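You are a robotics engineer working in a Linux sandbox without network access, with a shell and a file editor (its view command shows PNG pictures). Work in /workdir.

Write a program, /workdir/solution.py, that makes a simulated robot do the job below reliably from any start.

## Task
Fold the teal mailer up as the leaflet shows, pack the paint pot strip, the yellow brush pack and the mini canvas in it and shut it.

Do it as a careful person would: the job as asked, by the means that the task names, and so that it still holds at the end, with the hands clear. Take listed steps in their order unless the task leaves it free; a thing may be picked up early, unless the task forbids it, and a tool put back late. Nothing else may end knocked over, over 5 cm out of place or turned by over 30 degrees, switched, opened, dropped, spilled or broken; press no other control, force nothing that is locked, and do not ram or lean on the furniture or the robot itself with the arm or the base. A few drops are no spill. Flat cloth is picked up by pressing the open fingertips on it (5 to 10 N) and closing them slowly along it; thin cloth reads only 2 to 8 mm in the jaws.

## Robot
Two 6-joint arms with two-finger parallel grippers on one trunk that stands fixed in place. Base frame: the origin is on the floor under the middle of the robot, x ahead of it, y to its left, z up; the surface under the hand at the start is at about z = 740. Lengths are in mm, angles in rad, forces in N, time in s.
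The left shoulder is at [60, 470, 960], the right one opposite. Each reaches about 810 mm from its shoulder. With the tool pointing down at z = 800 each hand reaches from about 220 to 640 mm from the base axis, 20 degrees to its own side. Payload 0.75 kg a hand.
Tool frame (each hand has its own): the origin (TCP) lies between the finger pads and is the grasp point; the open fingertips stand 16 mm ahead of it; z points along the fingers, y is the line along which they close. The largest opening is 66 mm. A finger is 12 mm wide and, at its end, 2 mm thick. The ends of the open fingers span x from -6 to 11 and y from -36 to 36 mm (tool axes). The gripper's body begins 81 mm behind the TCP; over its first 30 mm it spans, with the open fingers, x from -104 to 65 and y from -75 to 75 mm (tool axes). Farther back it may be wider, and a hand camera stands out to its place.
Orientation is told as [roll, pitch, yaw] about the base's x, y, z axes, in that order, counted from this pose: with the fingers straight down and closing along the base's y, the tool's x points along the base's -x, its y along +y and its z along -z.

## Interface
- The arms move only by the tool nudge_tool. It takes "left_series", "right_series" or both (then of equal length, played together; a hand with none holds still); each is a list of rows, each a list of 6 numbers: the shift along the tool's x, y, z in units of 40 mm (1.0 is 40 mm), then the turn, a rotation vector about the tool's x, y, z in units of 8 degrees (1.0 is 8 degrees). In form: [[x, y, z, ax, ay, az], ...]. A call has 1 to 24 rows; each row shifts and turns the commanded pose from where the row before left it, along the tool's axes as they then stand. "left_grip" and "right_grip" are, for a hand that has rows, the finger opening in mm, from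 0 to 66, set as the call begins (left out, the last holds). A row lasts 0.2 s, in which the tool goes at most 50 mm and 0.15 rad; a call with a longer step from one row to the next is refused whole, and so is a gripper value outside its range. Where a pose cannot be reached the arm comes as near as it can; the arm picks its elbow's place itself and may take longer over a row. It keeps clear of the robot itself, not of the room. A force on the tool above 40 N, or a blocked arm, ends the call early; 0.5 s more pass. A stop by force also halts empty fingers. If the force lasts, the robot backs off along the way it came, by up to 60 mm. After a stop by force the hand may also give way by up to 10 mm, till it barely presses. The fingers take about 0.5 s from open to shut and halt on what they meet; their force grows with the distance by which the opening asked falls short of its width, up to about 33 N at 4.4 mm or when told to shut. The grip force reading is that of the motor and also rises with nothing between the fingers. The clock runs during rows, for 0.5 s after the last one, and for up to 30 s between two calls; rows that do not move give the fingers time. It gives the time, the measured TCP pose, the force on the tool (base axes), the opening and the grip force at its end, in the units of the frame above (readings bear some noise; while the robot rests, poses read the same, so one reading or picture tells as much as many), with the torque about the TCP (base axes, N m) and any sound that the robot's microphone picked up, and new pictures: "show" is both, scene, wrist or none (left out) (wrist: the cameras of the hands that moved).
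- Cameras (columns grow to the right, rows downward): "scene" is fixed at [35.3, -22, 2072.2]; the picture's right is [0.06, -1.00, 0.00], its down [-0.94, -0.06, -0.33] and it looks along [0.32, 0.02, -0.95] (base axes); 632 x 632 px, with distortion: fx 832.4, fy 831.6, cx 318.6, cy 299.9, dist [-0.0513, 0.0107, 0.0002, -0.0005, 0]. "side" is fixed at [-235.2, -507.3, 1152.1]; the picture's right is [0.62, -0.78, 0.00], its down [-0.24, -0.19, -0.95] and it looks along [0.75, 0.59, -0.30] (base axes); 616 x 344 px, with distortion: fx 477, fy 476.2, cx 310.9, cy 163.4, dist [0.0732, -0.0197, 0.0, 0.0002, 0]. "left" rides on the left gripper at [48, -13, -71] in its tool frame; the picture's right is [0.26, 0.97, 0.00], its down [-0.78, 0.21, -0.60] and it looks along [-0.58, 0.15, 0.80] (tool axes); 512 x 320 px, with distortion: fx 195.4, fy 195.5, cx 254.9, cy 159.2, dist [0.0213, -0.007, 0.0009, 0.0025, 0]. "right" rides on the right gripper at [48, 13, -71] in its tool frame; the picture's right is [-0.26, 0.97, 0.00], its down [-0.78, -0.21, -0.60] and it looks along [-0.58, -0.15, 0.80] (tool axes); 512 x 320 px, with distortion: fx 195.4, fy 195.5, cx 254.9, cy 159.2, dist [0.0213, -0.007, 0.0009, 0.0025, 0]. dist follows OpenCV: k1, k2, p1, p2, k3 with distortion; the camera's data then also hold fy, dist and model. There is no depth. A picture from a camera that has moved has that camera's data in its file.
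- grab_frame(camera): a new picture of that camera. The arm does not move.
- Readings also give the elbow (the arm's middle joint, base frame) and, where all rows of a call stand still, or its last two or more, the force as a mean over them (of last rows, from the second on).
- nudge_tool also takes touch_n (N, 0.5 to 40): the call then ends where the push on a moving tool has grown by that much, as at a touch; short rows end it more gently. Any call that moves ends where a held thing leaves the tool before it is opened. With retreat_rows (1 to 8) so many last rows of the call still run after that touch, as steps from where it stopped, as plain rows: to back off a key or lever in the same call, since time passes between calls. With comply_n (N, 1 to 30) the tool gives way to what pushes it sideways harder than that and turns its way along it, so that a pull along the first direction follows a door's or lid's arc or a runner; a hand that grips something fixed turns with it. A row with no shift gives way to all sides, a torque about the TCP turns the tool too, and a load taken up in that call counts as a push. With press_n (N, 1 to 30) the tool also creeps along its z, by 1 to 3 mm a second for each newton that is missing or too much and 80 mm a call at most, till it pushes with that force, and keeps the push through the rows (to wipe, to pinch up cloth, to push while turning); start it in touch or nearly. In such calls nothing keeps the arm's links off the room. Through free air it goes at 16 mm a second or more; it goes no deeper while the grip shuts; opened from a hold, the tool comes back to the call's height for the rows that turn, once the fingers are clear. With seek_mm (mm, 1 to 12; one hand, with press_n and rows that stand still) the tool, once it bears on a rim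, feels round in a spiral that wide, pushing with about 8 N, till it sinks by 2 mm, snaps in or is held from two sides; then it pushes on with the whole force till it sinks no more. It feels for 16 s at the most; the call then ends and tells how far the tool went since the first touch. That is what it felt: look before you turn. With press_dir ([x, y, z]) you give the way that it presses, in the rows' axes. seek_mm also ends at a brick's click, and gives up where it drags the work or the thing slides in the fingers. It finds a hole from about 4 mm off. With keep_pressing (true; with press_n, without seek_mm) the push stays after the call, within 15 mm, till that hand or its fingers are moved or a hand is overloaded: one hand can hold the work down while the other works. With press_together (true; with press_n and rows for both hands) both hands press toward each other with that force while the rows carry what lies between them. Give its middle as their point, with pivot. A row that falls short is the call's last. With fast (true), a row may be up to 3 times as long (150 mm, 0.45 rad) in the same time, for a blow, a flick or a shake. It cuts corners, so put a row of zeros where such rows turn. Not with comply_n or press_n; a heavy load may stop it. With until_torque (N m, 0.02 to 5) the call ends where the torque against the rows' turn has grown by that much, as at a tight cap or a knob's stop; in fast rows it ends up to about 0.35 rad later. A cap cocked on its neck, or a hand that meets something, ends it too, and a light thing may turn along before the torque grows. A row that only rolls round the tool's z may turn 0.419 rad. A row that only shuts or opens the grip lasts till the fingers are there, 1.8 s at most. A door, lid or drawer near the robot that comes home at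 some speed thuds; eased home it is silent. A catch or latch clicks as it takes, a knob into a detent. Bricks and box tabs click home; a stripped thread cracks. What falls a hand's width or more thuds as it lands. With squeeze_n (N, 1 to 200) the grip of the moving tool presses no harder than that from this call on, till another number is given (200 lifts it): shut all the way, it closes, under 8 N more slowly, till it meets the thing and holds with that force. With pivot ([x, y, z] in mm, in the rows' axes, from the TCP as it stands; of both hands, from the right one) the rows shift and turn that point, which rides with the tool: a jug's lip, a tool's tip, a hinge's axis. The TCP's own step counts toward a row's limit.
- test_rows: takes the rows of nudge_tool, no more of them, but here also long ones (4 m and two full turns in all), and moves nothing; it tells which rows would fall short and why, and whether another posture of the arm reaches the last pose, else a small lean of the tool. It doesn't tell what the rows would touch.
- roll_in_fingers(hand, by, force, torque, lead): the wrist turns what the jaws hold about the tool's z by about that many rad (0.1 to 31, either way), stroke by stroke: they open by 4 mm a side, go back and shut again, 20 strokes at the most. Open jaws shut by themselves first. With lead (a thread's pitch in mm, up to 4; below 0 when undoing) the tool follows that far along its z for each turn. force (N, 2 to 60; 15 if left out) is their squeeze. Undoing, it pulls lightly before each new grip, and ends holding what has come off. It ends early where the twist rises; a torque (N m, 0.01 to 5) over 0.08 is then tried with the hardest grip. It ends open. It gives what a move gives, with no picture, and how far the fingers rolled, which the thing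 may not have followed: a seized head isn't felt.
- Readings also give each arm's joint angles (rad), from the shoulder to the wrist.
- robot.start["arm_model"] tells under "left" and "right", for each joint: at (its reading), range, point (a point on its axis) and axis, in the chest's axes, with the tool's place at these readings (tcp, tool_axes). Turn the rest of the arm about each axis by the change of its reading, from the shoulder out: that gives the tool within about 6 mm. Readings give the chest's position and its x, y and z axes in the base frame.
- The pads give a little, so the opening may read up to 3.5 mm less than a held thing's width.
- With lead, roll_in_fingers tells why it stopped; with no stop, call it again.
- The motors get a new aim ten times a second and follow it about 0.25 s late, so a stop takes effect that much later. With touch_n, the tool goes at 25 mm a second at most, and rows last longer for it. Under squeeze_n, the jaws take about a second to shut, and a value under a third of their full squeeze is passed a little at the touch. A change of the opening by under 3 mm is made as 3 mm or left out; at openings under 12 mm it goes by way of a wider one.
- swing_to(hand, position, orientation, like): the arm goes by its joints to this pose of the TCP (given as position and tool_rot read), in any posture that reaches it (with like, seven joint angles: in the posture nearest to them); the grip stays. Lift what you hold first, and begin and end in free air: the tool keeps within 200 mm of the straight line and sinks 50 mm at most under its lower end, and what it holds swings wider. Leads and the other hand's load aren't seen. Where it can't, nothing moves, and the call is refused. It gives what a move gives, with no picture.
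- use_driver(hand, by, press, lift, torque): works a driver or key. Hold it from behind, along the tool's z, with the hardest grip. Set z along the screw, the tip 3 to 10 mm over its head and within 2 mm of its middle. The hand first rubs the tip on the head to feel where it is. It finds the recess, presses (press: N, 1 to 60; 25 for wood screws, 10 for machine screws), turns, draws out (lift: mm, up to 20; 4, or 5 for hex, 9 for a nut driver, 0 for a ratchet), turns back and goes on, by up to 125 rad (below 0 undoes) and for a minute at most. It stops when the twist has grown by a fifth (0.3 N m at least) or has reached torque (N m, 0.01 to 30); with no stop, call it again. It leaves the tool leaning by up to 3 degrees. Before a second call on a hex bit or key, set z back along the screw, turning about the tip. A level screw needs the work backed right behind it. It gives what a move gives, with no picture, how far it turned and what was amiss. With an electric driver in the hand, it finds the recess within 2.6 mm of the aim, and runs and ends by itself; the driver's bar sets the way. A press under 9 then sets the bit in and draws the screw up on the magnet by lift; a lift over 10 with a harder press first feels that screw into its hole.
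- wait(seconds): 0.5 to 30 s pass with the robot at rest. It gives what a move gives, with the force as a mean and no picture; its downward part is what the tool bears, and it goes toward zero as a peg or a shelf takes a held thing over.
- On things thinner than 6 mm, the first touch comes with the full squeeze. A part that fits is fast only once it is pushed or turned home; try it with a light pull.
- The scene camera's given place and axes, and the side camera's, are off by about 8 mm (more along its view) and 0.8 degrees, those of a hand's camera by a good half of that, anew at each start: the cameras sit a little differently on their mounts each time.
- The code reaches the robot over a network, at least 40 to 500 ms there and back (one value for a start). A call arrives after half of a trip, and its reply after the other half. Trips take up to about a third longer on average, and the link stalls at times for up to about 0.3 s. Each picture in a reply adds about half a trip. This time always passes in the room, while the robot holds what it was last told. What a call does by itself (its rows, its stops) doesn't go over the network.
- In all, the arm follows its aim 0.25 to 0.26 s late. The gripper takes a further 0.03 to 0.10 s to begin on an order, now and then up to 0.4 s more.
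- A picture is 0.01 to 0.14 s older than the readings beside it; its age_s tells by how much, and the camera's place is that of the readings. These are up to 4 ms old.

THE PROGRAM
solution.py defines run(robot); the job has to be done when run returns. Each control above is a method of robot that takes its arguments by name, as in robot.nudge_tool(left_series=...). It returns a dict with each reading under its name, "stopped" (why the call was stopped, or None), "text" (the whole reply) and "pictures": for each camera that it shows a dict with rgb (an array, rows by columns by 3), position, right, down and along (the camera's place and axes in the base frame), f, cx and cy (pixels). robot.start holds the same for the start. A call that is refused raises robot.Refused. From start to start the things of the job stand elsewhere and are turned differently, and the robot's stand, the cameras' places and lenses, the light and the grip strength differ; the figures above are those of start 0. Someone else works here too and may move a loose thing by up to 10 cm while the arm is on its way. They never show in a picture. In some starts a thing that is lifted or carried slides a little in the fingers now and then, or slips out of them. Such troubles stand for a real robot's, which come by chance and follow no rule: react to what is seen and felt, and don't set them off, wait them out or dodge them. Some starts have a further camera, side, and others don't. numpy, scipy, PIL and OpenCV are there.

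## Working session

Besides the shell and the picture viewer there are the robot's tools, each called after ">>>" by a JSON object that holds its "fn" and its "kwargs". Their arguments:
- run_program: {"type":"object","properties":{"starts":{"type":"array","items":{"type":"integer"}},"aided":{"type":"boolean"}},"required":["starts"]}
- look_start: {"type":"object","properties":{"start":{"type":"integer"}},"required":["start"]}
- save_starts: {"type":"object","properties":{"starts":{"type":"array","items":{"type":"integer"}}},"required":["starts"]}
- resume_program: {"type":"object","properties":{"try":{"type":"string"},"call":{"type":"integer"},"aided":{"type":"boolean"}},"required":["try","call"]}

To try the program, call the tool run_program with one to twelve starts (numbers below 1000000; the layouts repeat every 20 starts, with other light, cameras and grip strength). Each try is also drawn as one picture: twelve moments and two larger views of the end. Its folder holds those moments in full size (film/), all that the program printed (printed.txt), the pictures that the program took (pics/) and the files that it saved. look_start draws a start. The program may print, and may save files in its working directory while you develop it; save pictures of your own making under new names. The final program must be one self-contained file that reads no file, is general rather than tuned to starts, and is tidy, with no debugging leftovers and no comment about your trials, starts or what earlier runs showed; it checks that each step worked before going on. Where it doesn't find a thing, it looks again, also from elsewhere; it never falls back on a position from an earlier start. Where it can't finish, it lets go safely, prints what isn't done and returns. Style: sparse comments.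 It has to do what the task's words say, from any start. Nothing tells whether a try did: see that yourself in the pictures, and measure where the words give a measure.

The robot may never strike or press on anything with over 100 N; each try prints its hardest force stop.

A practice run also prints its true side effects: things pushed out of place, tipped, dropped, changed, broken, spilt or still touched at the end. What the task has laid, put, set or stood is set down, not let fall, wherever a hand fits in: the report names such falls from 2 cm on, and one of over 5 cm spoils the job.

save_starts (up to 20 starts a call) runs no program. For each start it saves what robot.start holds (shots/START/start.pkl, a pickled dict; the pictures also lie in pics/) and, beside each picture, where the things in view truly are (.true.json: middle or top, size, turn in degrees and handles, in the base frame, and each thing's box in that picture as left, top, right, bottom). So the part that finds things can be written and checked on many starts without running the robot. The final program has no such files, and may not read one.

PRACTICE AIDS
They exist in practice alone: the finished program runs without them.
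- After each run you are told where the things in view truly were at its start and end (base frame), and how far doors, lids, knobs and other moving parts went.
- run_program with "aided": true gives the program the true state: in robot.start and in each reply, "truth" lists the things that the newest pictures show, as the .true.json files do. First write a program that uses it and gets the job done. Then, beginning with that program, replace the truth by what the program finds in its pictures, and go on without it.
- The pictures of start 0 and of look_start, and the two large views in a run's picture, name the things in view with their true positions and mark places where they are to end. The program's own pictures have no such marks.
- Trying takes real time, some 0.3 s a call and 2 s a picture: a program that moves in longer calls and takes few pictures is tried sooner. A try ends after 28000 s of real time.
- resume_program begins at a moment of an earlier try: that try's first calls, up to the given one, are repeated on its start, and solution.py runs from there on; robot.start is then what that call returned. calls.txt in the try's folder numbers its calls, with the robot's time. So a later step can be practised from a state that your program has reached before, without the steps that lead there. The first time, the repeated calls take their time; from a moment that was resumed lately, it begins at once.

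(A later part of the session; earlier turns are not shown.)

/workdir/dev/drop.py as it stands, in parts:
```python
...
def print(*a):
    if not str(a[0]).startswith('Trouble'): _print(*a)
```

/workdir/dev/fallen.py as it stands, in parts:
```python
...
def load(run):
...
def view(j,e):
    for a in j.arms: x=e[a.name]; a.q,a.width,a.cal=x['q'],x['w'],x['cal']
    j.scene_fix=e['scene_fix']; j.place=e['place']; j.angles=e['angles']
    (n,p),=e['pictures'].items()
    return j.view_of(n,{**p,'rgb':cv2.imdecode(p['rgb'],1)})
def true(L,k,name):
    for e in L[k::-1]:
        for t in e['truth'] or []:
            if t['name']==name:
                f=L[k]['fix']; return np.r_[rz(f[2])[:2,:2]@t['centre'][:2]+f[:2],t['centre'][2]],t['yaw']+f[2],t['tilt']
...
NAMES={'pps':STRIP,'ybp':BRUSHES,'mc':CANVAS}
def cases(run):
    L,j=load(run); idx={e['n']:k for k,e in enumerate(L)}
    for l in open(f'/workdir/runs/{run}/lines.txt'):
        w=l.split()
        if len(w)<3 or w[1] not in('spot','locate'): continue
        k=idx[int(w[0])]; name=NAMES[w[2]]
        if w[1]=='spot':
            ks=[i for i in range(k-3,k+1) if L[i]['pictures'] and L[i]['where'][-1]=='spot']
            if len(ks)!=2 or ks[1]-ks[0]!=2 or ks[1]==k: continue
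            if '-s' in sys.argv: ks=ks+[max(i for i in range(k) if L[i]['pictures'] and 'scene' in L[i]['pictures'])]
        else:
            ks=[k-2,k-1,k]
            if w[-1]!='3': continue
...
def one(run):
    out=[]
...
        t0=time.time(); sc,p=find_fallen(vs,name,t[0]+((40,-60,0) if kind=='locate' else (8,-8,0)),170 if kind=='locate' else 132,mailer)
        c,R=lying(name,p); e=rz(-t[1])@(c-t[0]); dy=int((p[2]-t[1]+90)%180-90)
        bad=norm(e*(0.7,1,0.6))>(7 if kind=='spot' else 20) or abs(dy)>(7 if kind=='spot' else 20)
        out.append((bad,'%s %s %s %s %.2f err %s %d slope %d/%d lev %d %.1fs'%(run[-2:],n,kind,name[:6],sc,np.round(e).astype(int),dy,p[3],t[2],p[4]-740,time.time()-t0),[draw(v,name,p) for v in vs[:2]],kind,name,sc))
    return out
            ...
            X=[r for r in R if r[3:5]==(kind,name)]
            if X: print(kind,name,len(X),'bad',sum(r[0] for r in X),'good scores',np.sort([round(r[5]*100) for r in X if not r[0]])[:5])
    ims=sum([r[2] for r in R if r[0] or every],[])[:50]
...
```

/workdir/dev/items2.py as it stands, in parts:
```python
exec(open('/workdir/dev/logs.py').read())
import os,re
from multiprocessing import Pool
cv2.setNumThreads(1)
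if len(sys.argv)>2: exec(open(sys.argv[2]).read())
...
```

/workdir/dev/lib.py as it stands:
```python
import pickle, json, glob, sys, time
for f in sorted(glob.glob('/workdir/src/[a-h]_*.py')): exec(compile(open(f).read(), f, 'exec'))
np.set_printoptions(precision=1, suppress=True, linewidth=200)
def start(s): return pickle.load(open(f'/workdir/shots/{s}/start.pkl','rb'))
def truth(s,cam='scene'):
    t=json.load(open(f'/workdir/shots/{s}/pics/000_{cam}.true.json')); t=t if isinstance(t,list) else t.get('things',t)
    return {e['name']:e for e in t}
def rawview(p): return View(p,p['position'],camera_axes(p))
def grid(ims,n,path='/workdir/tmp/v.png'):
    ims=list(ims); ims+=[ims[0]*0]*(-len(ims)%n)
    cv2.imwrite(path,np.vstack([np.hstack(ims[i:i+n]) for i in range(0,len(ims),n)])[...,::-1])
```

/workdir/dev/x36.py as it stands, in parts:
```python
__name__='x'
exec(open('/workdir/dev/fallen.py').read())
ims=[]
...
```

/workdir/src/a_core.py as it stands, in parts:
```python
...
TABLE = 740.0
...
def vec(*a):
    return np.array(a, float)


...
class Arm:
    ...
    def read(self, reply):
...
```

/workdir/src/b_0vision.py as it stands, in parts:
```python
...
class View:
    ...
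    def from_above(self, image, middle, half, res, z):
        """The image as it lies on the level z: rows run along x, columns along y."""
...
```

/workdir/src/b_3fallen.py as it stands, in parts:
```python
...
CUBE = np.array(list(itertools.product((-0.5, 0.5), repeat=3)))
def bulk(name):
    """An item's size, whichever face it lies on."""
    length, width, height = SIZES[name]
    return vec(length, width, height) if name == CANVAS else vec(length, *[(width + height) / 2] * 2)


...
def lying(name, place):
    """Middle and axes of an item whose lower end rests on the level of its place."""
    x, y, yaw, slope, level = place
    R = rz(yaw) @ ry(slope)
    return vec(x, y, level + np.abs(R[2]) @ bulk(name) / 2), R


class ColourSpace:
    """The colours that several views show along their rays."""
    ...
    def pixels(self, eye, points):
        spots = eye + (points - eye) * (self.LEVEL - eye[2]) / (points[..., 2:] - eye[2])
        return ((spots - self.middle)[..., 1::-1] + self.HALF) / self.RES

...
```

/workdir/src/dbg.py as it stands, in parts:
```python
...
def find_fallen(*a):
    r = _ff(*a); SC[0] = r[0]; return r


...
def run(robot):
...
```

```bash
cd /workdir; dev/sum2 089_start40 089_start41 089_start43 089_start47
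```

```text
== 089_start40
 519 locate pps [456 450 0 0 740] err [-0 0] 0 z1 tilt 0 sc 0.00 1
 522 spot pps [454 451 0 0 740] err [-2 1] 0 z1 tilt 0 sc 0.00
 525 spot pps [454 451 0 0 740] err [-2 1] 0 z1 tilt 0 sc 0.00
540 DROP pps 73 lies [-12 165] yaw -1 z 42.0 tilt 26 
551 pk paint pot [425 10 -2] err[0 0 0] item [-11 165] yaw -1 z42 tilt 26
555 locate pps [421 175 267 -25 741] err [1 2] 0 z2 tilt 26 sc 0.19 3
 561 spot pps [422 171 270 -17 741] err [4 3] 3 z-7 tilt 26 sc 0.27
574 DROP pps 112 lies [-16 195] yaw -35 z 9.0 tilt 0 
585 pk paint pot [425 10 -2] err[0 0 0] item [-16 195] yaw -35 z9 tilt 0
589 locate pps [417 206 234 -0 741] err [-1 -0] 1 z3 tilt 0 sc 0.18 3
 594 spot pps [417 207 233 0 741] err [-1 -0] 0 z3 tilt 0 sc 0.37
 616 spot pps [455 6 -93 0 741] err [1 4] 0 z0 tilt 0 sc 0.31
624 pk paint pot [425 10 -2] err[0 0 0] item [27 -2] yaw 0 z12 tilt 0
629 locate ybp [491 -443 5 0 740] err [9 -10] 5 z3 tilt 0 sc 0.31 5
 631 spot ybp [498 -453 0 0 740] err [2 -0] 0 z3 tilt 0 sc 0.31
 633 spot ybp [499 -453 -1 0 740] err [1 -0] 0 z3 tilt 0 sc 0.31
646 DROP ybp 126 lies [-26 -155] yaw -6 z 43.0 tilt 28 
657 pk yellow bru [425 10 -2] err[0 0 0] item [-26 -155] yaw -6 z43 tilt 28
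661 locate ybp [392 -148 263 25 741] err [5 1] 2 z0 tilt 28 sc 0.46 3
 666 spot ybp [397 -144 255 -14 741] err [-0 5] -5 z-11 tilt 28 sc 0.73
 671 spot ybp [393 -148 263 35 741] err [5 2] 2 z11 tilt 28 sc 0.65
 677 spot ybp [397 -148 255 -19 741] err [4 5] -6 z-6 tilt 28 sc 0.77
 682 spot ybp [394 -148 264 35 741] err [4 2] 2 z11 tilt 28 sc 0.66
 682 TROUBLE the yellow brush pack does not lie still
693 pk yellow bru [425 11 -2] err[0 0 0] item [-26 -155] yaw -6 z43 tilt 28
697 locate ybp [390 -139 87 0 741] err [-4 -3] 6 z-30 tilt 28 sc 0.47 3
 702 spot ybp [392 -149 83 -28 741] err [6 1] 2 z4 tilt 28 sc 0.62
 707 spot ybp [397 -143 76 12 741] err [-1 5] -5 z-15 tilt 28 sc 0.71
 713 spot ybp [395 -145 82 -27 741] err [1 3] 0 z3 tilt 28 sc 0.66
 718 spot ybp [390 -148 84 0 741] err [5 -1] 2 z-30 tilt 28 sc 0.68
 718 TROUBLE the yellow brush pack does not lie still
729 pk yellow bru [425 11 -2] err[0 0 0] item [-26 -155] yaw -6 z43 tilt 28
733 locate ybp [389 -139 267 -0 741] err [-3 -3] 6 z-30 tilt 28 sc 0.47 3
 740 spot ybp [395 -143 261 25 741] err [-0 3] 0 z0 tilt 28 sc 0.62
 745 spot ybp [398 -141 256 -14 741] err [-3 5] -4 z-12 tilt 28 sc 0.74
 750 spot ybp [395 -144 262 27 741] err [-0 3] 0 z3 tilt 28 sc 0.64
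 755 spot ybp [398 -142 256 -12 741] err [-2 5] -5 z-14 tilt 28 sc 0.73
 755 TROUBLE the yellow brush pack does not lie still
766 pk yellow bru [425 11 -2] err[0 0 0] item [-26 -155] yaw -6 z43 tilt 28
770 locate ybp [390 -140 87 -0 741] err [-3 -2] 6 z-30 tilt 28 sc 0.47 3
 775 spot ybp [395 -143 81 -24 741] err [-1 3] 0 z0 tilt 28 sc 0.63
 780 spot ybp [397 -142 76 11 741] err [-2 5] -5 z-15 tilt 28 sc 0.69
 785 spot ybp [392 -148 84 -30 741] err [5 1] 2 z6 tilt 28 sc 0.66
 790 spot ybp [398 -142 76 10 741] err [-2 5] -4 z-16 tilt 28 sc 0.71
 790 TROUBLE the yellow brush pack does not lie still
801 pk yellow bru [425 11 -2] err[0 0 0] item [-26 -155] yaw -6 z43 tilt 28
805 locate ybp [393 -141 92 -19 741] err [-2 1] 10 z-6 tilt 28 sc 0.52 3
 812 spot ybp [396 -139 79 0 741] err [-5 3] -2 z-30 tilt 28 sc 0.72
 817 spot ybp [394 -145 81 -26 741] err [2 2] 0 z1 tilt 28 sc 0.63
 822 spot ybp [392 -139 84 0 741] err [-4 -1] 2 z-30 tilt 28 sc 0.68
 827 spot ybp [394 -147 85 -33 741] err [3 2] 3 z9 tilt 28 sc 0.63
 827 TROUBLE the yellow brush pack does not lie still
838 pk yellow bru [425 11 -2] err[0 0 0] item [-26 -155] yaw -6 z43 tilt 28
838 HALT pk the yellow brush pack did not work
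== 089_start41
 385 locate pps [459 451 180 0 740] err [-0 -2] 0 z1 tilt 0 sc 0.00 1
 387 spot pps [458 450 180 0 740] err [1 -1] 0 z1 tilt 0 sc 0.00
 390 spot pps [458 450 180 0 740] err [1 -1] 0 z1 tilt 0 sc 0.00
403 DROP pps 84 lies [-2 170] yaw -14 z 44.0 tilt 84 
414 pk paint pot [427 11 -1] err[0 -1 0] item [-2 170] yaw -14 z44 tilt 84
418 locate pps [421 180 79 25 741] err [-3 4] 3 z0 tilt 84 sc 0.27 3
 423 spot pps [422 177 77 22 751] err [-5 3] 2 z6 tilt 84 sc 0.31
437 DROP pps 0 lies [-3 5] yaw 5 z 12.0 tilt 180 
448 pk paint pot [427 11 -1] err[0 0 0] item [-3 6] yaw 5 z12 tilt 180
452 locate pps [423 19 93 0 741] err [2 0] -2 z0 tilt 180 sc 0.28 3
 457 spot pps [424 10 95 0 741] err [-6 -0] 0 z0 tilt 180 sc 0.45
 474 spot pps [458 10 -91 0 741] err [-5 -5] 0 z0 tilt 180 sc 0.42
480 pk paint pot [426 10 -1] err[0 0 0] item [27 5] yaw 0 z12 tilt 180
485 locate ybp [486 -441 6 0 740] err [8 -11] 7 z3 tilt 0 sc 0.42 5
 488 spot ybp [495 -451 0 0 740] err [-2 -2] 1 z3 tilt 0 sc 0.42
 492 spot ybp [496 -452 0 0 740] err [-3 -1] 1 z3 tilt 0 sc 0.42
505 DROP ybp 121 lies [-24 -155] yaw -3 z 44.0 tilt 28 
516 pk yellow bru [426 10 -1] err[0 0 0] item [-24 -155] yaw -3 z44 tilt 28
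520 locate ybp [398 -150 266 23 741] err [6 -1] 0 z-1 tilt 28 sc 0.45 3
 525 spot ybp [399 -140 269 -0 741] err [-5 -1] 3 z-31 tilt 28 sc 0.68
 530 spot ybp [401 -147 265 26 741] err [2 2] 0 z1 tilt 28 sc 0.66
 535 spot ybp [398 -150 268 -0 741] err [5 -1] 2 z-31 tilt 28 sc 0.69
 540 spot ybp [399 -151 268 29 741] err [6 -0] 1 z4 tilt 28 sc 0.63
 540 TROUBLE the yellow brush pack does not lie still
551 pk yellow bru [426 10 -1] err[0 0 0] item [-24 -155] yaw -3 z44 tilt 28
555 locate ybp [398 -154 266 22 741] err [9 -1] 0 z-3 tilt 28 sc 0.45 3
 560 spot ybp [398 -140 269 -0 741] err [-5 -1] 3 z-31 tilt 28 sc 0.69
 565 spot ybp [403 -142 266 25 741] err [-2 3] 0 z0 tilt 28 sc 0.65
 570 spot ybp [398 -150 268 -0 741] err [5 -1] 2 z-31 tilt 28 sc 0.68
 575 spot ybp [400 -146 268 26 741] err [1 0] 1 z0 tilt 28 sc 0.63
 575 TROUBLE the yellow brush pack does not lie still
586 pk yellow bru [426 10 -1] err[0 0 0] item [-24 -155] yaw -3 z44 tilt 28
590 locate ybp [398 -154 266 21 741] err [9 -1] 0 z-5 tilt 28 sc 0.44 3
 595 spot ybp [398 -139 269 -0 741] err [-5 -2] 3 z-31 tilt 28 sc 0.69
 600 spot ybp [398 -150 266 25 741] err [6 -1] 0 z0 tilt 28 sc 0.64
 605 spot ybp [398 -150 268 -0 741] err [5 -1] 2 z-31 tilt 28 sc 0.67
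 610 spot ybp [399 -151 268 28 741] err [6 0] 1 z3 tilt 28 sc 0.64
 610 TROUBLE the yellow brush pack does not lie still
621 pk yellow bru [426 10 -1] err[0 0 0] item [-24 -155] yaw -3 z44 tilt 28
625 locate ybp [398 -153 266 22 741] err [9 -1] 0 z-3 tilt 28 sc 0.45 3
 630 spot ybp [399 -139 269 -0 741] err [-5 -1] 3 z-31 tilt 28 sc 0.68
 635 spot ybp [402 -143 264 22 741] err [-2 2] -1 z-3 tilt 28 sc 0.66
 640 spot ybp [399 -142 268 -0 749] err [-2 -1] 2 z-23 tilt 28 sc 0.67
 645 spot ybp [399 -149 268 27 741] err [4 0] 1 z2 tilt 28 sc 0.64
 645 TROUBLE the yellow brush pack does not lie still
656 pk yellow bru [426 10 -1] err[0 0 0] item [-24 -155] yaw -3 z44 tilt 28
660 locate ybp [401 -129 269 0 741] err [-16 1] 2 z-31 tilt 28 sc 0.42 3
 665 spot ybp [398 -153 267 28 741] err [9 -0] 1 z3 tilt 28 sc 0.63
 670 spot ybp [398 -160 264 -19 741] err [15 -0] -2 z-7 tilt 28 sc 0.70
 675 spot ybp [399 -148 269 32 741] err [3 -0] 2 z8 tilt 28 sc 0.68
 680 spot ybp [399 -157 264 -22 741] err [13 -0] -1 z-3 tilt 28 sc 0.73
 680 TROUBLE the yellow brush pack does not lie still
691 pk yellow bru [426 10 -1] err[0 0 0] item [-24 -155] yaw -3 z44 tilt 28
691 HALT pk the yellow brush pack did not work
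== 089_start43
377 locate pps [453 455 0 0 740] err [-1 3] 0 z1 tilt 0 sc 0.00 5
 379 spot pps [454 452 0 0 740] err [0 -0] 0 z1 tilt 0 sc 0.00
 381 spot pps [455 452 0 0 740] err [1 -0] 0 z1 tilt 0 sc 0.00
395 DROP pps 178 lies [10 213] yaw 4 z 9.0 tilt 180 
406 pk paint pot [421 9 0] err[1 1 0] item [10 213] yaw 4 z9 tilt 180
410 locate pps [428 222 273 -12 741] err [-0 -2] -1 z18 tilt 180 sc 0.34 3
 415 spot pps [430 221 274 0 741] err [1 -0] 0 z3 tilt 180 sc 0.44
428 DROP pps 177 lies [-55 201] yaw -13 z 12.0 tilt 90 
439 pk paint pot [421 9 0] err[1 0 0] item [-56 201] yaw -13 z12 tilt 90
443 locate pps [364 210 257 0 741] err [-0 -1] 0 z0 tilt 90 sc 0.26 3
 448 spot pps [364 205 257 0 741] err [5 0] 0 z0 tilt 90 sc 0.40
 468 spot pps [451 11 -91 0 741] err [3 3] 0 z-2 tilt 90 sc 0.43
475 pk paint pot [421 9 0] err[1 0 0] item [27 5] yaw 0 z15 tilt 90
 476 locate ybp [501 -446 178 0 740] err [2 5] -1 z3 tilt 0 sc 0.43 1
 478 spot ybp [497 -451 180 -0 740] err [-2 0] 0 z3 tilt 0 sc 0.43
 483 spot ybp [499 -451 180 -0 740] err [-0 0] 0 z3 tilt 0 sc 0.43
498 DROP ybp 0 lies [-25 -0] yaw 0 z 11.0 tilt 0 
509 pk yellow bru [421 9 0] err[1 0 0] item [-25 -0] yaw 0 z11 tilt 0
513 locate ybp [395 12 89 0 741] err [3 1] 0 z1 tilt 0 sc 0.52 3
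 518 spot ybp [398 12 90 0 741] err [4 -2] 0 z1 tilt 0 sc 0.75
530 pk yellow bru [418 8 0] err[1 0 0] item [-24 -1] yaw 0 z11 tilt 0
535 locate mc [320 -452 0 0 740] err [1 0] 0 z0 tilt 0 sc 0.75 5
 537 spot mc [319 -451 0 0 740] err [2 -1] 0 z0 tilt 0 sc 0.75
 539 spot mc [319 -451 0 0 740] err [2 -1] 0 z0 tilt 0 sc 0.75
552 DROP mc 28 lies [-22 -54] yaw -5 z 27.0 tilt 0 
563 pk mini canva [418 8 0] err[1 0 0] item [-22 -54] yaw -5 z27 tilt 0
567 locate mc [394 -42 82 27 760] err [-3 -3] -2 z17 tilt 0 sc 0.78 3
 572 spot mc [397 -43 85 0 754] err [-3 0] 0 z-5 tilt 0 sc 0.99
 577 spot mc [396 -44 85 23 760] err [-2 -1] 0 z15 tilt 0 sc 0.96
 582 spot mc [397 -43 85 0 756] err [-3 0] 0 z-3 tilt 0 sc 0.99
 587 spot mc [396 -43 85 21 758] err [-3 -1] 0 z12 tilt 0 sc 0.96
 587 TROUBLE the mini canvas does not lie still
598 pk mini canva [419 8 0] err[1 0 0] item [-22 -54] yaw -5 z27 tilt 0
602 locate mc [394 -45 82 28 761] err [-1 -2] -2 z18 tilt 0 sc 0.78 3
 607 spot mc [397 -43 85 0 754] err [-3 0] 0 z-4 tilt 0 sc 0.99
 612 spot mc [396 -43 85 20 757] err [-3 -1] 0 z10 tilt 0 sc 0.97
 617 spot mc [396 -43 85 0 756] err [-3 -0] 0 z-2 tilt 0 sc 0.99
 622 spot mc [396 -43 85 21 758] err [-3 -0] 0 z11 tilt 0 sc 0.97
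 622 TROUBLE the mini canvas does not lie still
633 pk mini canva [419 8 0] err[1 0 0] item [-22 -54] yaw -5 z27 tilt 0
637 locate mc [391 -43 72 27 761] err [-2 -6] -12 z17 tilt 0 sc 0.79 3
 642 spot mc [397 -42 85 0 753] err [-4 0] 0 z-6 tilt 0 sc 0.99
 647 spot mc [396 -43 85 20 757] err [-3 -0] 0 z10 tilt 0 sc 0.97
 652 spot mc [398 -43 85 0 755] err [-3 1] 0 z-3 tilt 0 sc 0.99
 658 TROUBLE the fingers do not get down around the mini canvas
669 pk mini canva [414 8 -1] err[1 0 0] item [-16 -49] yaw -2 z27 tilt 0
673 locate mc [397 -41 84 27 761] err [0 -1] -2 z18 tilt 0 sc 0.79 3
 678 spot mc [399 -40 88 -20 751] err [-1 1] 1 z4 tilt 0 sc 0.99
 684 spot mc [397 -39 87 23 761] err [-1 -0] 0 z16 tilt 0 sc 0.92
 690 spot mc [399 -40 88 -19 751] err [-1 1] 1 z4 tilt 0 sc 0.99
 696 spot mc [397 -40 87 23 761] err [-1 -0] 0 z16 tilt 0 sc 0.92
 696 TROUBLE the mini canvas does not lie still
707 pk mini canva [415 8 -1] err[1 0 0] item [-16 -48] yaw -2 z27 tilt 0
711 locate mc [397 -40 84 27 761] err [-1 -1] -2 z17 tilt 0 sc 0.78 3
 716 spot mc [399 -40 88 -24 741] err [-1 1] 1 z-3 tilt 0 sc 0.99
 722 spot mc [400 -39 88 25 761] err [-2 2] 1 z17 tilt 0 sc 0.91
 728 spot mc [399 -39 88 -21 741] err [-1 1] 1 z-4 tilt 0 sc 1.00
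 734 spot mc [398 -39 88 25 761] err [-1 0] 1 z16 tilt 0 sc 0.91
 734 TROUBLE the mini canvas does not lie still
745 pk mini canva [414 8 -1] err[1 0 0] item [-16 -48] yaw -2 z27 tilt 0
745 HALT pk the mini canvas did not work
== 089_start47
393 locate pps [450 453 180 0 740] err [2 0] 0 z1 tilt 0 sc 0.00 5
 395 spot pps [450 452 180 0 740] err [2 1] 0 z1 tilt 0 sc 0.00
 397 spot pps [451 452 180 0 740] err [1 1] 0 z1 tilt 0 sc 0.00
411 DROP pps 175 lies [-82 206] yaw -1 z 12.0 tilt 90 
422 pk paint pot [422 14 0] err[1 0 0] item [-81 207] yaw -1 z12 tilt 90
426 locate pps [340 219 86 0 741] err [-2 1] -2 z0 tilt 90 sc 0.27 3
 431 spot pps [341 218 88 -0 741] err [-3 1] 0 z0 tilt 90 sc 0.42
446 DROP pps 30 lies [-23 58] yaw 0 z 53.0 tilt 90 
457 pk paint pot [423 14 0] err[1 0 0] item [-24 58] yaw 0 z53 tilt 90
461 locate pps [399 72 89 -29 751] err [-0 1] -1 z4 tilt 90 sc 0.33 3
 466 spot pps [401 68 88 -23 741] err [-4 -2] -2 z-11 tilt 90 sc 0.45
 484 spot pps [450 18 -87 -0 741] err [-5 -3] 0 z-2 tilt 90 sc 0.42
491 pk paint pot [423 14 0] err[1 1 -1] item [23 10] yaw 3 z15 tilt 90
496 locate ybp [493 -448 0 0 740] err [3 -3] 0 z3 tilt 0 sc 0.42 5
 498 spot ybp [497 -450 0 0 740] err [-1 -1] 0 z3 tilt 0 sc 0.42
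 500 spot ybp [498 -451 0 0 740] err [-2 -0] 0 z3 tilt 0 sc 0.42
512 DROP ybp 192 lies [-15 -223] yaw 1 z 8.0 tilt 0 
523 pk yellow bru [423 14 0] err[1 1 0] item [-14 -223] yaw 1 z8 tilt 0
527 locate ybp [407 -212 276 0 741] err [2 -0] 4 z4 tilt 0 sc 0.62 3
 532 spot ybp [408 -208 271 -0 741] err [-1 1] 0 z4 tilt 0 sc 0.76
546 DROP ybp 0 lies [-21 -2] yaw 0 z 11.0 tilt 0 
557 pk yellow bru [422 14 0] err[1 1 0] item [-21 -2] yaw 0 z11 tilt 0
561 locate ybp [401 9 269 0 741] err [3 -0] 0 z1 tilt 0 sc 0.53 3
 566 spot ybp [402 15 269 -0 741] err [-3 0] 0 z1 tilt 0 sc 0.69
574 pk yellow bru [422 14 0] err[1 1 0] item [-21 -2] yaw 0 z11 tilt 0
579 locate mc [318 -450 0 0 740] err [-1 -1] 0 z0 tilt 0 sc 0.69 5
 581 spot mc [318 -450 0 0 740] err [-1 -1] 0 z0 tilt 0 sc 0.69
 584 spot mc [318 -450 0 0 740] err [-1 -1] 0 z0 tilt 0 sc 0.69
597 DROP mc 128 lies [-19 -159] yaw 0 z 8.0 tilt 0 
608 pk mini canva [422 14 0] err[1 1 0] item [-19 -159] yaw 0 z8 tilt 0
612 locate mc [406 -144 275 20 741] err [-1 3] 4 z13 tilt 0 sc 0.77 3
 617 spot mc [404 -145 270 -0 741] err [-0 1] 0 z1 tilt 0 sc 0.90
 622 spot mc [403 -145 270 -0 741] err [-1 0] 0 z1 tilt 0 sc 0.91
636 DROP mc 0 lies [-12 -9] yaw 4 z 27.0 tilt 0 
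647 pk mini canva [422 14 0] err[1 1 0] item [-12 -9] yaw 4 z27 tilt 0
651 locate mc [405 15 185 0 765] err [-10 -5] -89 z5 tilt 0 sc 0.88 3
 657 spot mc [410 5 274 -0 759] err [-1 -1] 0 z0 tilt 0 sc 0.98
 663 spot mc [410 4 275 -0 759] err [0 -0] 0 z0 tilt 0 sc 0.98
671 pk mini canva [422 14 0] err[1 1 0] item [-12 -9] yaw 4 z27 tilt 0
783 STOP ['attempt', 'shut_lid'] stopped in row 5 (left hand): the held thing left the tool; the commanded pose is now the 
794 FINISHED
```

```bash
cd /workdir; dev/sum2 089_start42 089_start44 089_start45 089_start46 | grep -E "==|DROP|TROUBLE| pk |STOP" | cut -c1-110; tail -32 runs/089_start46/lines.txt | cut -c1-170 | grep -v "^  [0-9]* .*/" ; grep -B2 -A3 STOP runs/089_start47/lines.txt | cut -c1-200
```

```text
== 089_start42
380 DROP pps 0 lies [-17 4] yaw 0 z 15.0 tilt 90 
391 pk paint pot [419 5 -2] err[0 -1 -1] item [-17 5] yaw 0 z15 tilt 90
417 DROP pps 25 lies [-22 41] yaw 3 z 49.0 tilt 89 
428 pk paint pot [421 5 -2] err[0 -1 0] item [-24 42] yaw 3 z49 tilt 89
465 pk paint pot [422 6 -2] err[0 -1 0] item [36 -3] yaw 2 z15 tilt 90
507 pk paint pot [427 4 -2] err[0 -2 0] item [22 8] yaw 0 z15 tilt 90
531 DROP ybp 94 lies [-25 -100] yaw 0 z 71.0 tilt 10 
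542 pk yellow bru [426 4 -2] err[0 -2 0] item [-25 -100] yaw 0 z71 tilt 10
566 DROP ybp 0 lies [-26 -0] yaw -1 z 11.0 tilt 0 
577 pk yellow bru [427 4 -2] err[0 -1 0] item [-26 -0] yaw -1 z11 tilt 0
595 pk yellow bru [425 4 -2] err[1 -1 0] item [-25 -0] yaw -1 z11 tilt 0
619 DROP mc 125 lies [-22 -155] yaw 0 z 8.0 tilt 0 
630 pk mini canva [425 4 -2] err[0 -1 0] item [-22 -156] yaw 0 z8 tilt 0
654 DROP mc 214 lies [-21 -245] yaw 0 z 8.0 tilt 0 
665 pk mini canva [425 4 -2] err[1 -1 0] item [-21 -244] yaw 0 z8 tilt 0
703 pk mini canva [425 4 -2] err[0 -1 0] item [2 1] yaw 0 z33 tilt 13
== 089_start44
404 DROP pps 0 lies [-8 2] yaw 0 z 15.0 tilt 90 
415 pk paint pot [424 15 1] err[1 0 0] item [-8 2] yaw 0 z15 tilt 90
440 DROP pps 0 lies [-24 -5] yaw 1 z 12.0 tilt 180 
451 pk paint pot [425 15 1] err[1 0 -1] item [-25 -5] yaw 1 z12 tilt 180
486 pk paint pot [419 17 0] err[1 0 0] item [27 2] yaw 0 z12 tilt 180
505 DROP ybp 39 lies [-22 -67] yaw 0 z 53.0 tilt 34 
516 pk yellow bru [419 17 0] err[1 0 0] item [-22 -67] yaw 0 z53 tilt 34
540 DROP ybp 0 lies [-24 -24] yaw 5 z 41.0 tilt 23 
551 pk yellow bru [419 16 0] err[1 0 0] item [-24 -24] yaw 5 z41 tilt 23
591 pk yellow bru [419 18 0] err[0 1 0] item [-8 -4] yaw 0 z11 tilt 0
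616 DROP mc 0 lies [-17 1] yaw 0 z 27.0 tilt 0 
628 pk mini canva [419 18 0] err[0 1 0] item [-17 0] yaw 0 z27 tilt 0
653 pk mini canva [419 17 0] err[0 0 -1] item [-17 1] yaw 0 z27 tilt 0
== 089_start45
391 DROP pps 162 lies [-40 196] yaw 16 z 9.0 tilt 0 
402 pk paint pot [421 5 -2] err[0 0 0] item [-41 196] yaw 17 z9 tilt 0
424 DROP pps 131 lies [-19 169] yaw 1 z 41.0 tilt 25 
435 pk paint pot [421 5 -2] err[1 0 0] item [-19 169] yaw 1 z41 tilt 25
478 pk paint pot [420 5 -2] err[0 0 0] item [28 -4] yaw -5 z12 tilt 0
513 DROP ybp 155 lies [-15 -186] yaw 0 z 8.0 tilt 0 
524 pk yellow bru [420 4 -2] err[0 0 0] item [-15 -185] yaw 0 z8 tilt 0
551 DROP ybp 28 lies [-23 -56] yaw 0 z 49.0 tilt 30 
562 pk yellow bru [420 5 -2] err[1 0 0] item [-22 -56] yaw 0 z49 tilt 30
599 pk yellow bru [418 4 -3] err[1 0 0] item [-9 -1] yaw 0 z11 tilt 0
622 DROP mc 53 lies [-19 -74] yaw -2 z 52.0 tilt 45 
633 pk mini canva [418 4 -3] err[1 0 0] item [-19 -74] yaw -2 z52 tilt 45
658 DROP mc 58 lies [-18 -84] yaw -5 z 56.0 tilt 60 
669 pk mini canva [418 3 -3] err[0 0 0] item [-18 -84] yaw -5 z56 tilt 60
708 pk mini canva [417 2 -3] err[1 0 0] item [8 2] yaw 0 z29 tilt 5
== 089_start46
460 DROP pps 214 lies [-21 245] yaw -5 z 9.0 tilt 0 
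471 pk paint pot [427 11 -1] err[0 1 0] item [-20 247] yaw -6 z9 tilt 0
495 DROP pps 82 lies [-14 154] yaw 0 z 45.0 tilt 29 
506 pk paint pot [427 11 -1] err[0 1 0] item [-14 154] yaw 0 z45 tilt 29
554 pk paint pot [427 11 -1] err[0 1 0] item [27 -0] yaw -2 z12 tilt 0
580 DROP ybp 0 lies [-27 -4] yaw 0 z 11.0 tilt 0 
591 pk yellow bru [427 11 -1] err[0 1 0] item [-27 -4] yaw 0 z11 tilt 0
620 DROP ybp 0 lies [-24 -8] yaw -1 z 11.0 tilt 0 
631 pk yellow bru [418 16 -4] err[2 0 0] item [-14 -13] yaw 1 z11 tilt 0
656 pk yellow bru [418 16 -4] err[0 0 0] item [-15 -13] yaw 2 z11 tilt 0
684 DROP mc 0 lies [-25 -1] yaw 1 z 27.0 tilt 0 
695 pk mini canva [419 16 -4] err[0 0 0] item [-25 -1] yaw 1 z27 tilt 0
727 pk mini canva [422 24 -5] err[1 0 1] item [-25 -1] yaw 0 z27 tilt 0
  837 > shutting the lid
857 shutting lid [424  28  -7] err[1 1 0] lid=81/82 tf=97/89
  857 > shutting the lid
870 shutting lid [424  26  -7] err[1 0 0] rlw=105/97
870 FINISHED
  339 fold_side_wall/seat_wall L [-7 85 24] e[ 1 -1  1] F[ 0 -2  3] w39.2 | box [1 0 0] t0 z0 bw=86 fw=90 lbe=90 lfe=90 liw=44 llw=3 low=90 lwt=99 rbe=88 rfe=87
  340 fold_side_wall/seat_wall L [-8 90 16] e[ 0 -1 -1] F[ 0 -1  4] w31.1 | box [1 0 0] t0 z0 bw=86 fw=90 lbe=90 lfe=90 liw=58 llw=3 low=90 lwt=99 rbe=88 rfe=87
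341 STOP ['fold_side_wall', 'seat_wall'] stopped in row 4 (right hand): the force on the tool passed its limit at 40 N (the reading
  341 fold_side_wall/seat_wall L [-7 98 19] e[1 2 2] F[1 0 2] w8.1 | box [2 0 0] t0 z1 bw=86 fw=88 lbe=90 lfe=90 liw=107 llw=3 low=90 lwt=73 rbe=88 rfe=87
  342 TROUBLE stopped in row 4 (right hand): the force on the tool passed its limit at 40 N (t [('fold_side_wall', 1388), ('seat_wall', 1441)]
  343 let_go/let_go L [-8 99 19] e[-1  0  0] F[-1  1  0] w34.0 | box [1 0 0] t0 z1 bw=86 fw=89 lbe=90 lfe=90 liw=100 llw=3 low=90 lwt=79 rbe=88 rfe=87
--
  781 shut_lid/tuck_in L [-35 -23  71] e[ 1  2 -3] F[-2 -1  4] w37.0 | R [ 75 -12  43] e[ 3 -1  1] F[-5 -5  3] w0.0 | box [ 6  1 -3] t0 z0 llw=92 lid=75 rlw=96 tf=109
  782 shut_lid/tuck_in R [ 107 -110  140] e[1 0 1] F[ 8  4 -2] w0.0 | box [ 6  1 -3] t0 z0 llw=92 lid=76 rlw=96 tf=109
783 STOP ['attempt', 'shut_lid'] stopped in row 5 (left hand): the held thing left the tool; the commanded pose is now the 
  783 attempt/shut_lid L [-37 -24  74] e[ 2  1 -1] F[-1  3  0] w35.9 | box [ 6  1 -3] t0 z0 llw=92 lid=76 rlw=96 tf=100
  785 attempt/shut_lid L [-38 -23  74] e[ 1  2 -1] F[ 2 -1  4] w36.3 | R [ 108 -108  154] e[ 2  2 15] F[8 4 0] w0.0 | box [ 6  1 -3] t0 z0 llw=92 lid=76 rlw=96 tf=100
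  786 attempt/shut_lid L [-48 -23  62] e[ 2  2 -2] F[2 1 8] w48.1 | box [ 5  1 -3] t0 z0 llw=92 lid=91 rlw=96 tf=89
```

View /workdir/runs/089_start46/film.png

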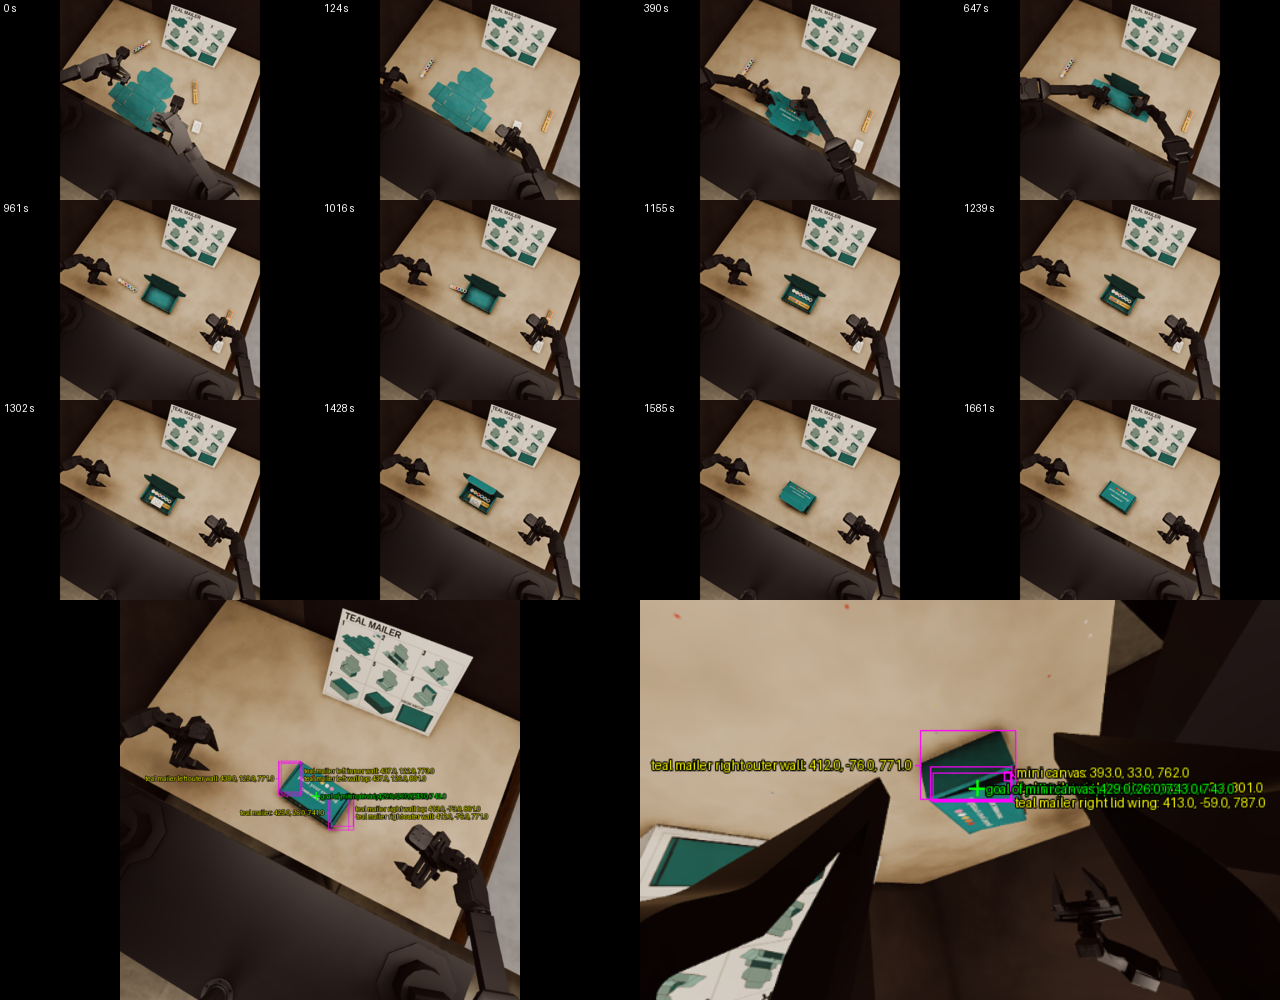

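```bash
cd /workdir; python3 - <<'E'
import pickle,glob
out=[]
for r in sorted(glob.glob('runs/07[5-8]_*')+glob.glob('runs/089_*')):
    try: L=pickle.load(open(r+'/log.pkl','rb'))
    except Exception: continue
    t=[x for e in L[-4:] for x in e['truth'] or [] if x['name']=='teal mailer lid']
    import base64,zlib
    fs=sorted(glob.glob(r+'/state_*.txt'),key=lambda f:int(f.split('_')[-1][:-4]))
    if not fs or not t or t[-1]['now']<60: continue
    d=pickle.loads(zlib.decompress(base64.b64decode(open(fs[-1]).read().split("'")[1])))['job']
    out.append('%s %.0f/%.0f bw%.0f'%(r[5:].replace('start',''),t[-1]['now'],d['angles']['lid'],d['angles']['back wall']))
print(', '.join(out))
E
python3 - <<'E'
p='/workdir/dev/fallen.py'; s=open(p).read()
a=s.index("def cases"); b=s.index("def one")
s=s[:a]+'''def cases(run):
    L,j=load(run); idx={e['n']:k for k,e in enumerate(L)}; earlier=[]
    for l in open(f'/workdir/runs/{run}/lines.txt'):
        w=l.split()
        if len(w)<3 or w[1] not in('spot','locate'): continue
        k=idx[int(w[0])]; name=NAMES[w[2]]
        if w[1]=='spot':
            ks=[i for i in range(k-3,k+1) if L[i]['pictures'] and L[i]['where'][-1]=='spot']
            if len(ks)!=2 or ks[1]-ks[0]!=2 or ks[1]==k: continue
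            if 'lay_in_tray' in sum([e['where'] for e in L[ks[0]-3:ks[0]]],[]) or 'set_down' in L[ks[0]-1]['where']: earlier=[]
            ks=ks+earlier; earlier=ks
        else:
            ks=[k-2,k-1,k]; earlier=[k-2]
            if w[-1]!='3': continue
        yield w[0],w[1],name,[view(j,L[i]) for i in ks],true(L,max(ks),name),(L[k]['place'],L[k]['angles'])
'''+s[b:]
s=s.replace("'%s %s %s %s %.2f err %s %d slope %d/%d lev %d %.1fs'%(run[-2:],n,kind,","'%s %s %s %s %.2f err %s %d slope %d/%d lev %d %.1fs'%(run[-2:],n,kind+str(len(vs)),")
s=s.replace("out=[]\n    for n,kind","out=[]; seen=0\n    for n,kind").replace("        t0=time.time();","        if ONLY and name!=NAMES[ONLY] or kind=='locate' and '-l' not in sys.argv: continue\n        t0=time.time();")
s=s.replace("def one(run)","import os\nONLY=os.environ.get('ONLY'); exec(os.environ.get('X',''))\ndef one(run)")
s=s.replace("            if X: print(kind,name,len(X),'bad',sum(r[0] for r in X),","            if X: print(kind,name,len(X),'bad',sum(r[0] for r in X),'median',np.median([r[6] for r in X],0),'mean',np.mean([r[6] for r in X],0),").replace("kind,name,sc))","kind,name,sc,np.abs(np.r_[e,dy])))")
open(p,'w').write(s)
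E
nproc; time python3 dev/fallen.py 089_start4{0,1,2,3,4,5,6,7} 088_start30
```

```text
2
! 40 666 spot3 yellow 0.71 err [ -3   5 -31] -4 slope 0/28 lev 1 0.7s
! 40 671 spot5 yellow 0.68 err [ -6   6 -31] -4 slope 0/28 lev 1 1.1s
! 40 677 spot7 yellow 0.68 err [ -7   6 -31] -4 slope 0/28 lev 1 1.3s
! 40 682 spot9 yellow 0.69 err [ -5   6 -31] -5 slope 0/28 lev 1 1.8s
! 40 707 spot5 yellow 0.72 err [ -3   5 -15] -4 slope -11/28 lev 1 1.1s
! 40 713 spot7 yellow 0.69 err [ -6   6 -31] -4 slope 0/28 lev 1 1.4s
! 40 718 spot9 yellow 0.69 err [ -6   7 -31] -4 slope 0/28 lev 1 1.8s
! 40 745 spot5 yellow 0.69 err [ -6   6 -31] -5 slope 0/28 lev 1 1.1s
! 40 750 spot7 yellow 0.70 err [ -6   6 -31] -5 slope 0/28 lev 1 1.4s
! 40 755 spot9 yellow 0.69 err [ -4   6 -31] -6 slope 0/28 lev 1 1.7s
! 40 780 spot5 yellow 0.69 err [ -6   6 -31] -4 slope 0/28 lev 1 1.1s
! 40 785 spot7 yellow 0.69 err [ -6   8 -31] -8 slope 0/28 lev 1 1.5s
! 40 790 spot9 yellow 0.69 err [ -6   6 -31] -5 slope 0/28 lev 1 1.8s
! 40 812 spot3 yellow 0.71 err [ -5   3 -31] -2 slope 0/28 lev 1 0.7s
! 40 817 spot5 yellow 0.70 err [ -5   3 -31] -2 slope 0/28 lev 1 1.1s
! 40 822 spot7 yellow 0.70 err [ -4   6 -31] -5 slope 0/28 lev 1 1.4s
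! 40 827 spot9 yellow 0.70 err [ -6   6 -31] -5 slope 0/28 lev 1 1.8s
! 41 474 spot2 paint  0.43 err [-7 -7  0] 0 slope 0/180 lev 1 1.2s
! 41 525 spot3 yellow 0.68 err [ -7   0 -32] 0 slope 0/28 lev 1 0.7s
! 41 530 spot5 yellow 0.69 err [ -6   7 -32] -7 slope 0/28 lev 1 1.0s
! 41 535 spot7 yellow 0.71 err [ -3   6 -32] -7 slope 0/28 lev 1 1.4s
! 41 540 spot9 yellow 0.71 err [ -3   7 -32] -8 slope 0/28 lev 1 1.7s
! 41 560 spot3 yellow 0.68 err [ -7   0 -32] 1 slope 0/28 lev 1 0.7s
! 41 565 spot5 yellow 0.70 err [ -3   6 -32] -8 slope 0/28 lev 1 1.0s
! 41 570 spot7 yellow 0.70 err [ -3   6 -32] -7 slope 0/28 lev 1 1.4s
! 41 575 spot9 yellow 0.71 err [ -4   6 -32] -7 slope 0/28 lev 1 1.9s
! 41 595 spot3 yellow 0.69 err [ -7  -1 -32] 1 slope 0/28 lev 1 0.7s
! 41 600 spot5 yellow 0.61 err [ -6   5 -15] -3 slope 12/28 lev 1 1.1s
! 41 605 spot7 yellow 0.70 err [ -3   6 -32] -7 slope 0/28 lev 1 1.5s
! 41 610 spot9 yellow 0.71 err [ -3   6 -32] -7 slope 0/28 lev 1 2.0s
! 41 630 spot3 yellow 0.69 err [ -7   0 -32] 1 slope 0/28 lev 1 0.7s
! 41 635 spot5 yellow 0.61 err [ -2   6 -14] -2 slope 13/28 lev 1 1.1s
! 41 640 spot7 yellow 0.70 err [ -3   6 -32] -7 slope 0/28 lev 1 1.5s
! 41 645 spot9 yellow 0.70 err [ -5   6 -32] -7 slope 0/28 lev 1 1.9s
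! 41 670 spot5 yellow 0.69 err [ -5   6 -32] -6 slope 0/28 lev 1 1.1s
! 41 675 spot7 yellow 0.61 err [ -7   5 -15] -2 slope 12/28 lev 1 1.6s
! 41 680 spot9 yellow 0.72 err [ -5   8 -18] -8 slope 10/28 lev 1 1.9s
! 43 577 spot5 mini c 0.96 err [-1 -1 15] 0 slope 22/0 lev 20 1.2s
! 43 587 spot9 mini c 0.96 err [-2 -1 15] 0 slope 22/0 lev 19 2.1s
! 43 612 spot5 mini c 0.97 err [-2  0 11] 0 slope 19/0 lev 18 1.2s
! 43 622 spot9 mini c 0.97 err [-2  0 12] 0 slope 20/0 lev 18 2.1s
! 43 684 spot5 mini c 0.94 err [-1  0 16] -1 slope 23/0 lev 21 1.1s
! 43 690 spot7 mini c 0.95 err [-1  0 16] -1 slope 23/0 lev 20 1.5s
! 43 696 spot9 mini c 0.94 err [-1  0 16] 0 slope 23/0 lev 20 2.0s
! 43 722 spot5 mini c 0.92 err [-1  1 18] 0 slope 25/0 lev 21 1.2s
! 43 728 spot7 mini c 0.93 err [-1  0 18] -1 slope 25/0 lev 21 1.7s
! 43 734 spot9 mini c 0.92 err [-1  1 18] 0 slope 24/0 lev 21 2.0s
! 45 444 spot3 paint  0.21 err [  3   0 -12] 5 slope 0/25 lev 17 1.9s
! 45 449 spot5 paint  0.25 err [  3   1 -20] 5 slope 0/25 lev 10 2.9s
! 45 470 spot2 paint  0.27 err [3 8 0] -4 slope 0/0 lev 1 1.3s
! 46 515 spot3 paint  0.25 err [  4   3 -19] 8 slope 0/29 lev 14 1.7s
! 46 520 spot5 paint  0.28 err [  3   2 -12] 6 slope -15/29 lev 1 2.9s
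! 30 823 spot3 mini c 0.53 err [ -1   2 -18] -6 slope 49/49 lev 1 0.8s
! 30 832 spot5 mini c 0.62 err [11 13 18] -70 slope 43/49 lev 38 1.2s
! 30 839 spot7 mini c 0.63 err [ 7 11 16] -63 slope 43/49 lev 36 1.6s
! 30 845 spot9 mini c 0.62 err [13 11 14] -72 slope 47/49 lev 33 1.9s
spot paint pot strip 32 bad 6 median [2.  1.6 2.9 1. ] mean [2.6 2.2 4.1 1.5] good scores [27 28 28 31 32]
spot yellow brush pack 59 bad 36 median [ 3.9  4.8 30.6  2. ] mean [ 4.1  3.7 18.8  3.1] good scores [51 59 60 60 61]
spot mini canvas 43 bad 14 median [1.3 0.6 4.  0. ] mean [2.2 1.5 7.2 5.5] good scores [83 85 85 86 89]
real	1m34.017s
user	2m55.884s
sys	0m3.628s
```

```bash
cd /workdir; cat > dev/x36.py <<'E'
__name__='x'
exec(open('/workdir/dev/fallen.py').read())
ims=[]
for run,want,col in (('089_start40','671','yellow'),('089_start43','577','pale'),('089_start46','520','white')):
  for n,kind,name,vs,t,mailer in cases(run):
    if n!=want: continue
    mid=vec(*t[0][:2],TABLE)
    sp=ColourSpace(vs,mid,mailer)
    sc,pl2=find_fallen(vs,name,t[0],132,mailer); print(pl2,t)
    row=[[],[]]
    for v,(eye,maps,w) in zip(vs,sp.views):
        rgb=np.uint8(np.clip(np.nan_to_num(v.from_above(v.rgb,mid,sp.HALF,sp.RES,sp.LEVEL)),0,255))
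        im=np.uint8(np.dstack([maps[col],maps[col],np.maximum(maps[col],.5-maps['in sight']*.5)])*255).copy()
        p,R=lying(name,pl2)
        for r,x in zip(row,(rgb,im)):
            x=x.copy(); cv2.polylines(x,[cv2.convexHull(np.int32(sp.pixels(eye,p+(CUBE*bulk(name))@R.T)))],True,(255,0,255),1)
            r.append(cv2.resize(x[110:230,80:260],None,fx=1.7,fy=1.7,interpolation=0))
    ims+=row[0]+row[1]
grid(ims,5)
E
python3 dev/x36.py
```

```text
[ 398.9 -138.7   76.     0.   741.4] (array([ 392.2, -143.3,  783. ]), np.float64(-98.89830271360607), 28)
[396.9 -43.4 264.6   0.  757.6] (array([396.7, -45.5, 767. ]), np.float64(-95.46965319093196), 0)
[417.7 161.4 273.3 -16.8 741.4] (array([415. , 165.7, 785. ]), np.float64(-91.07127678756028), 29)
```

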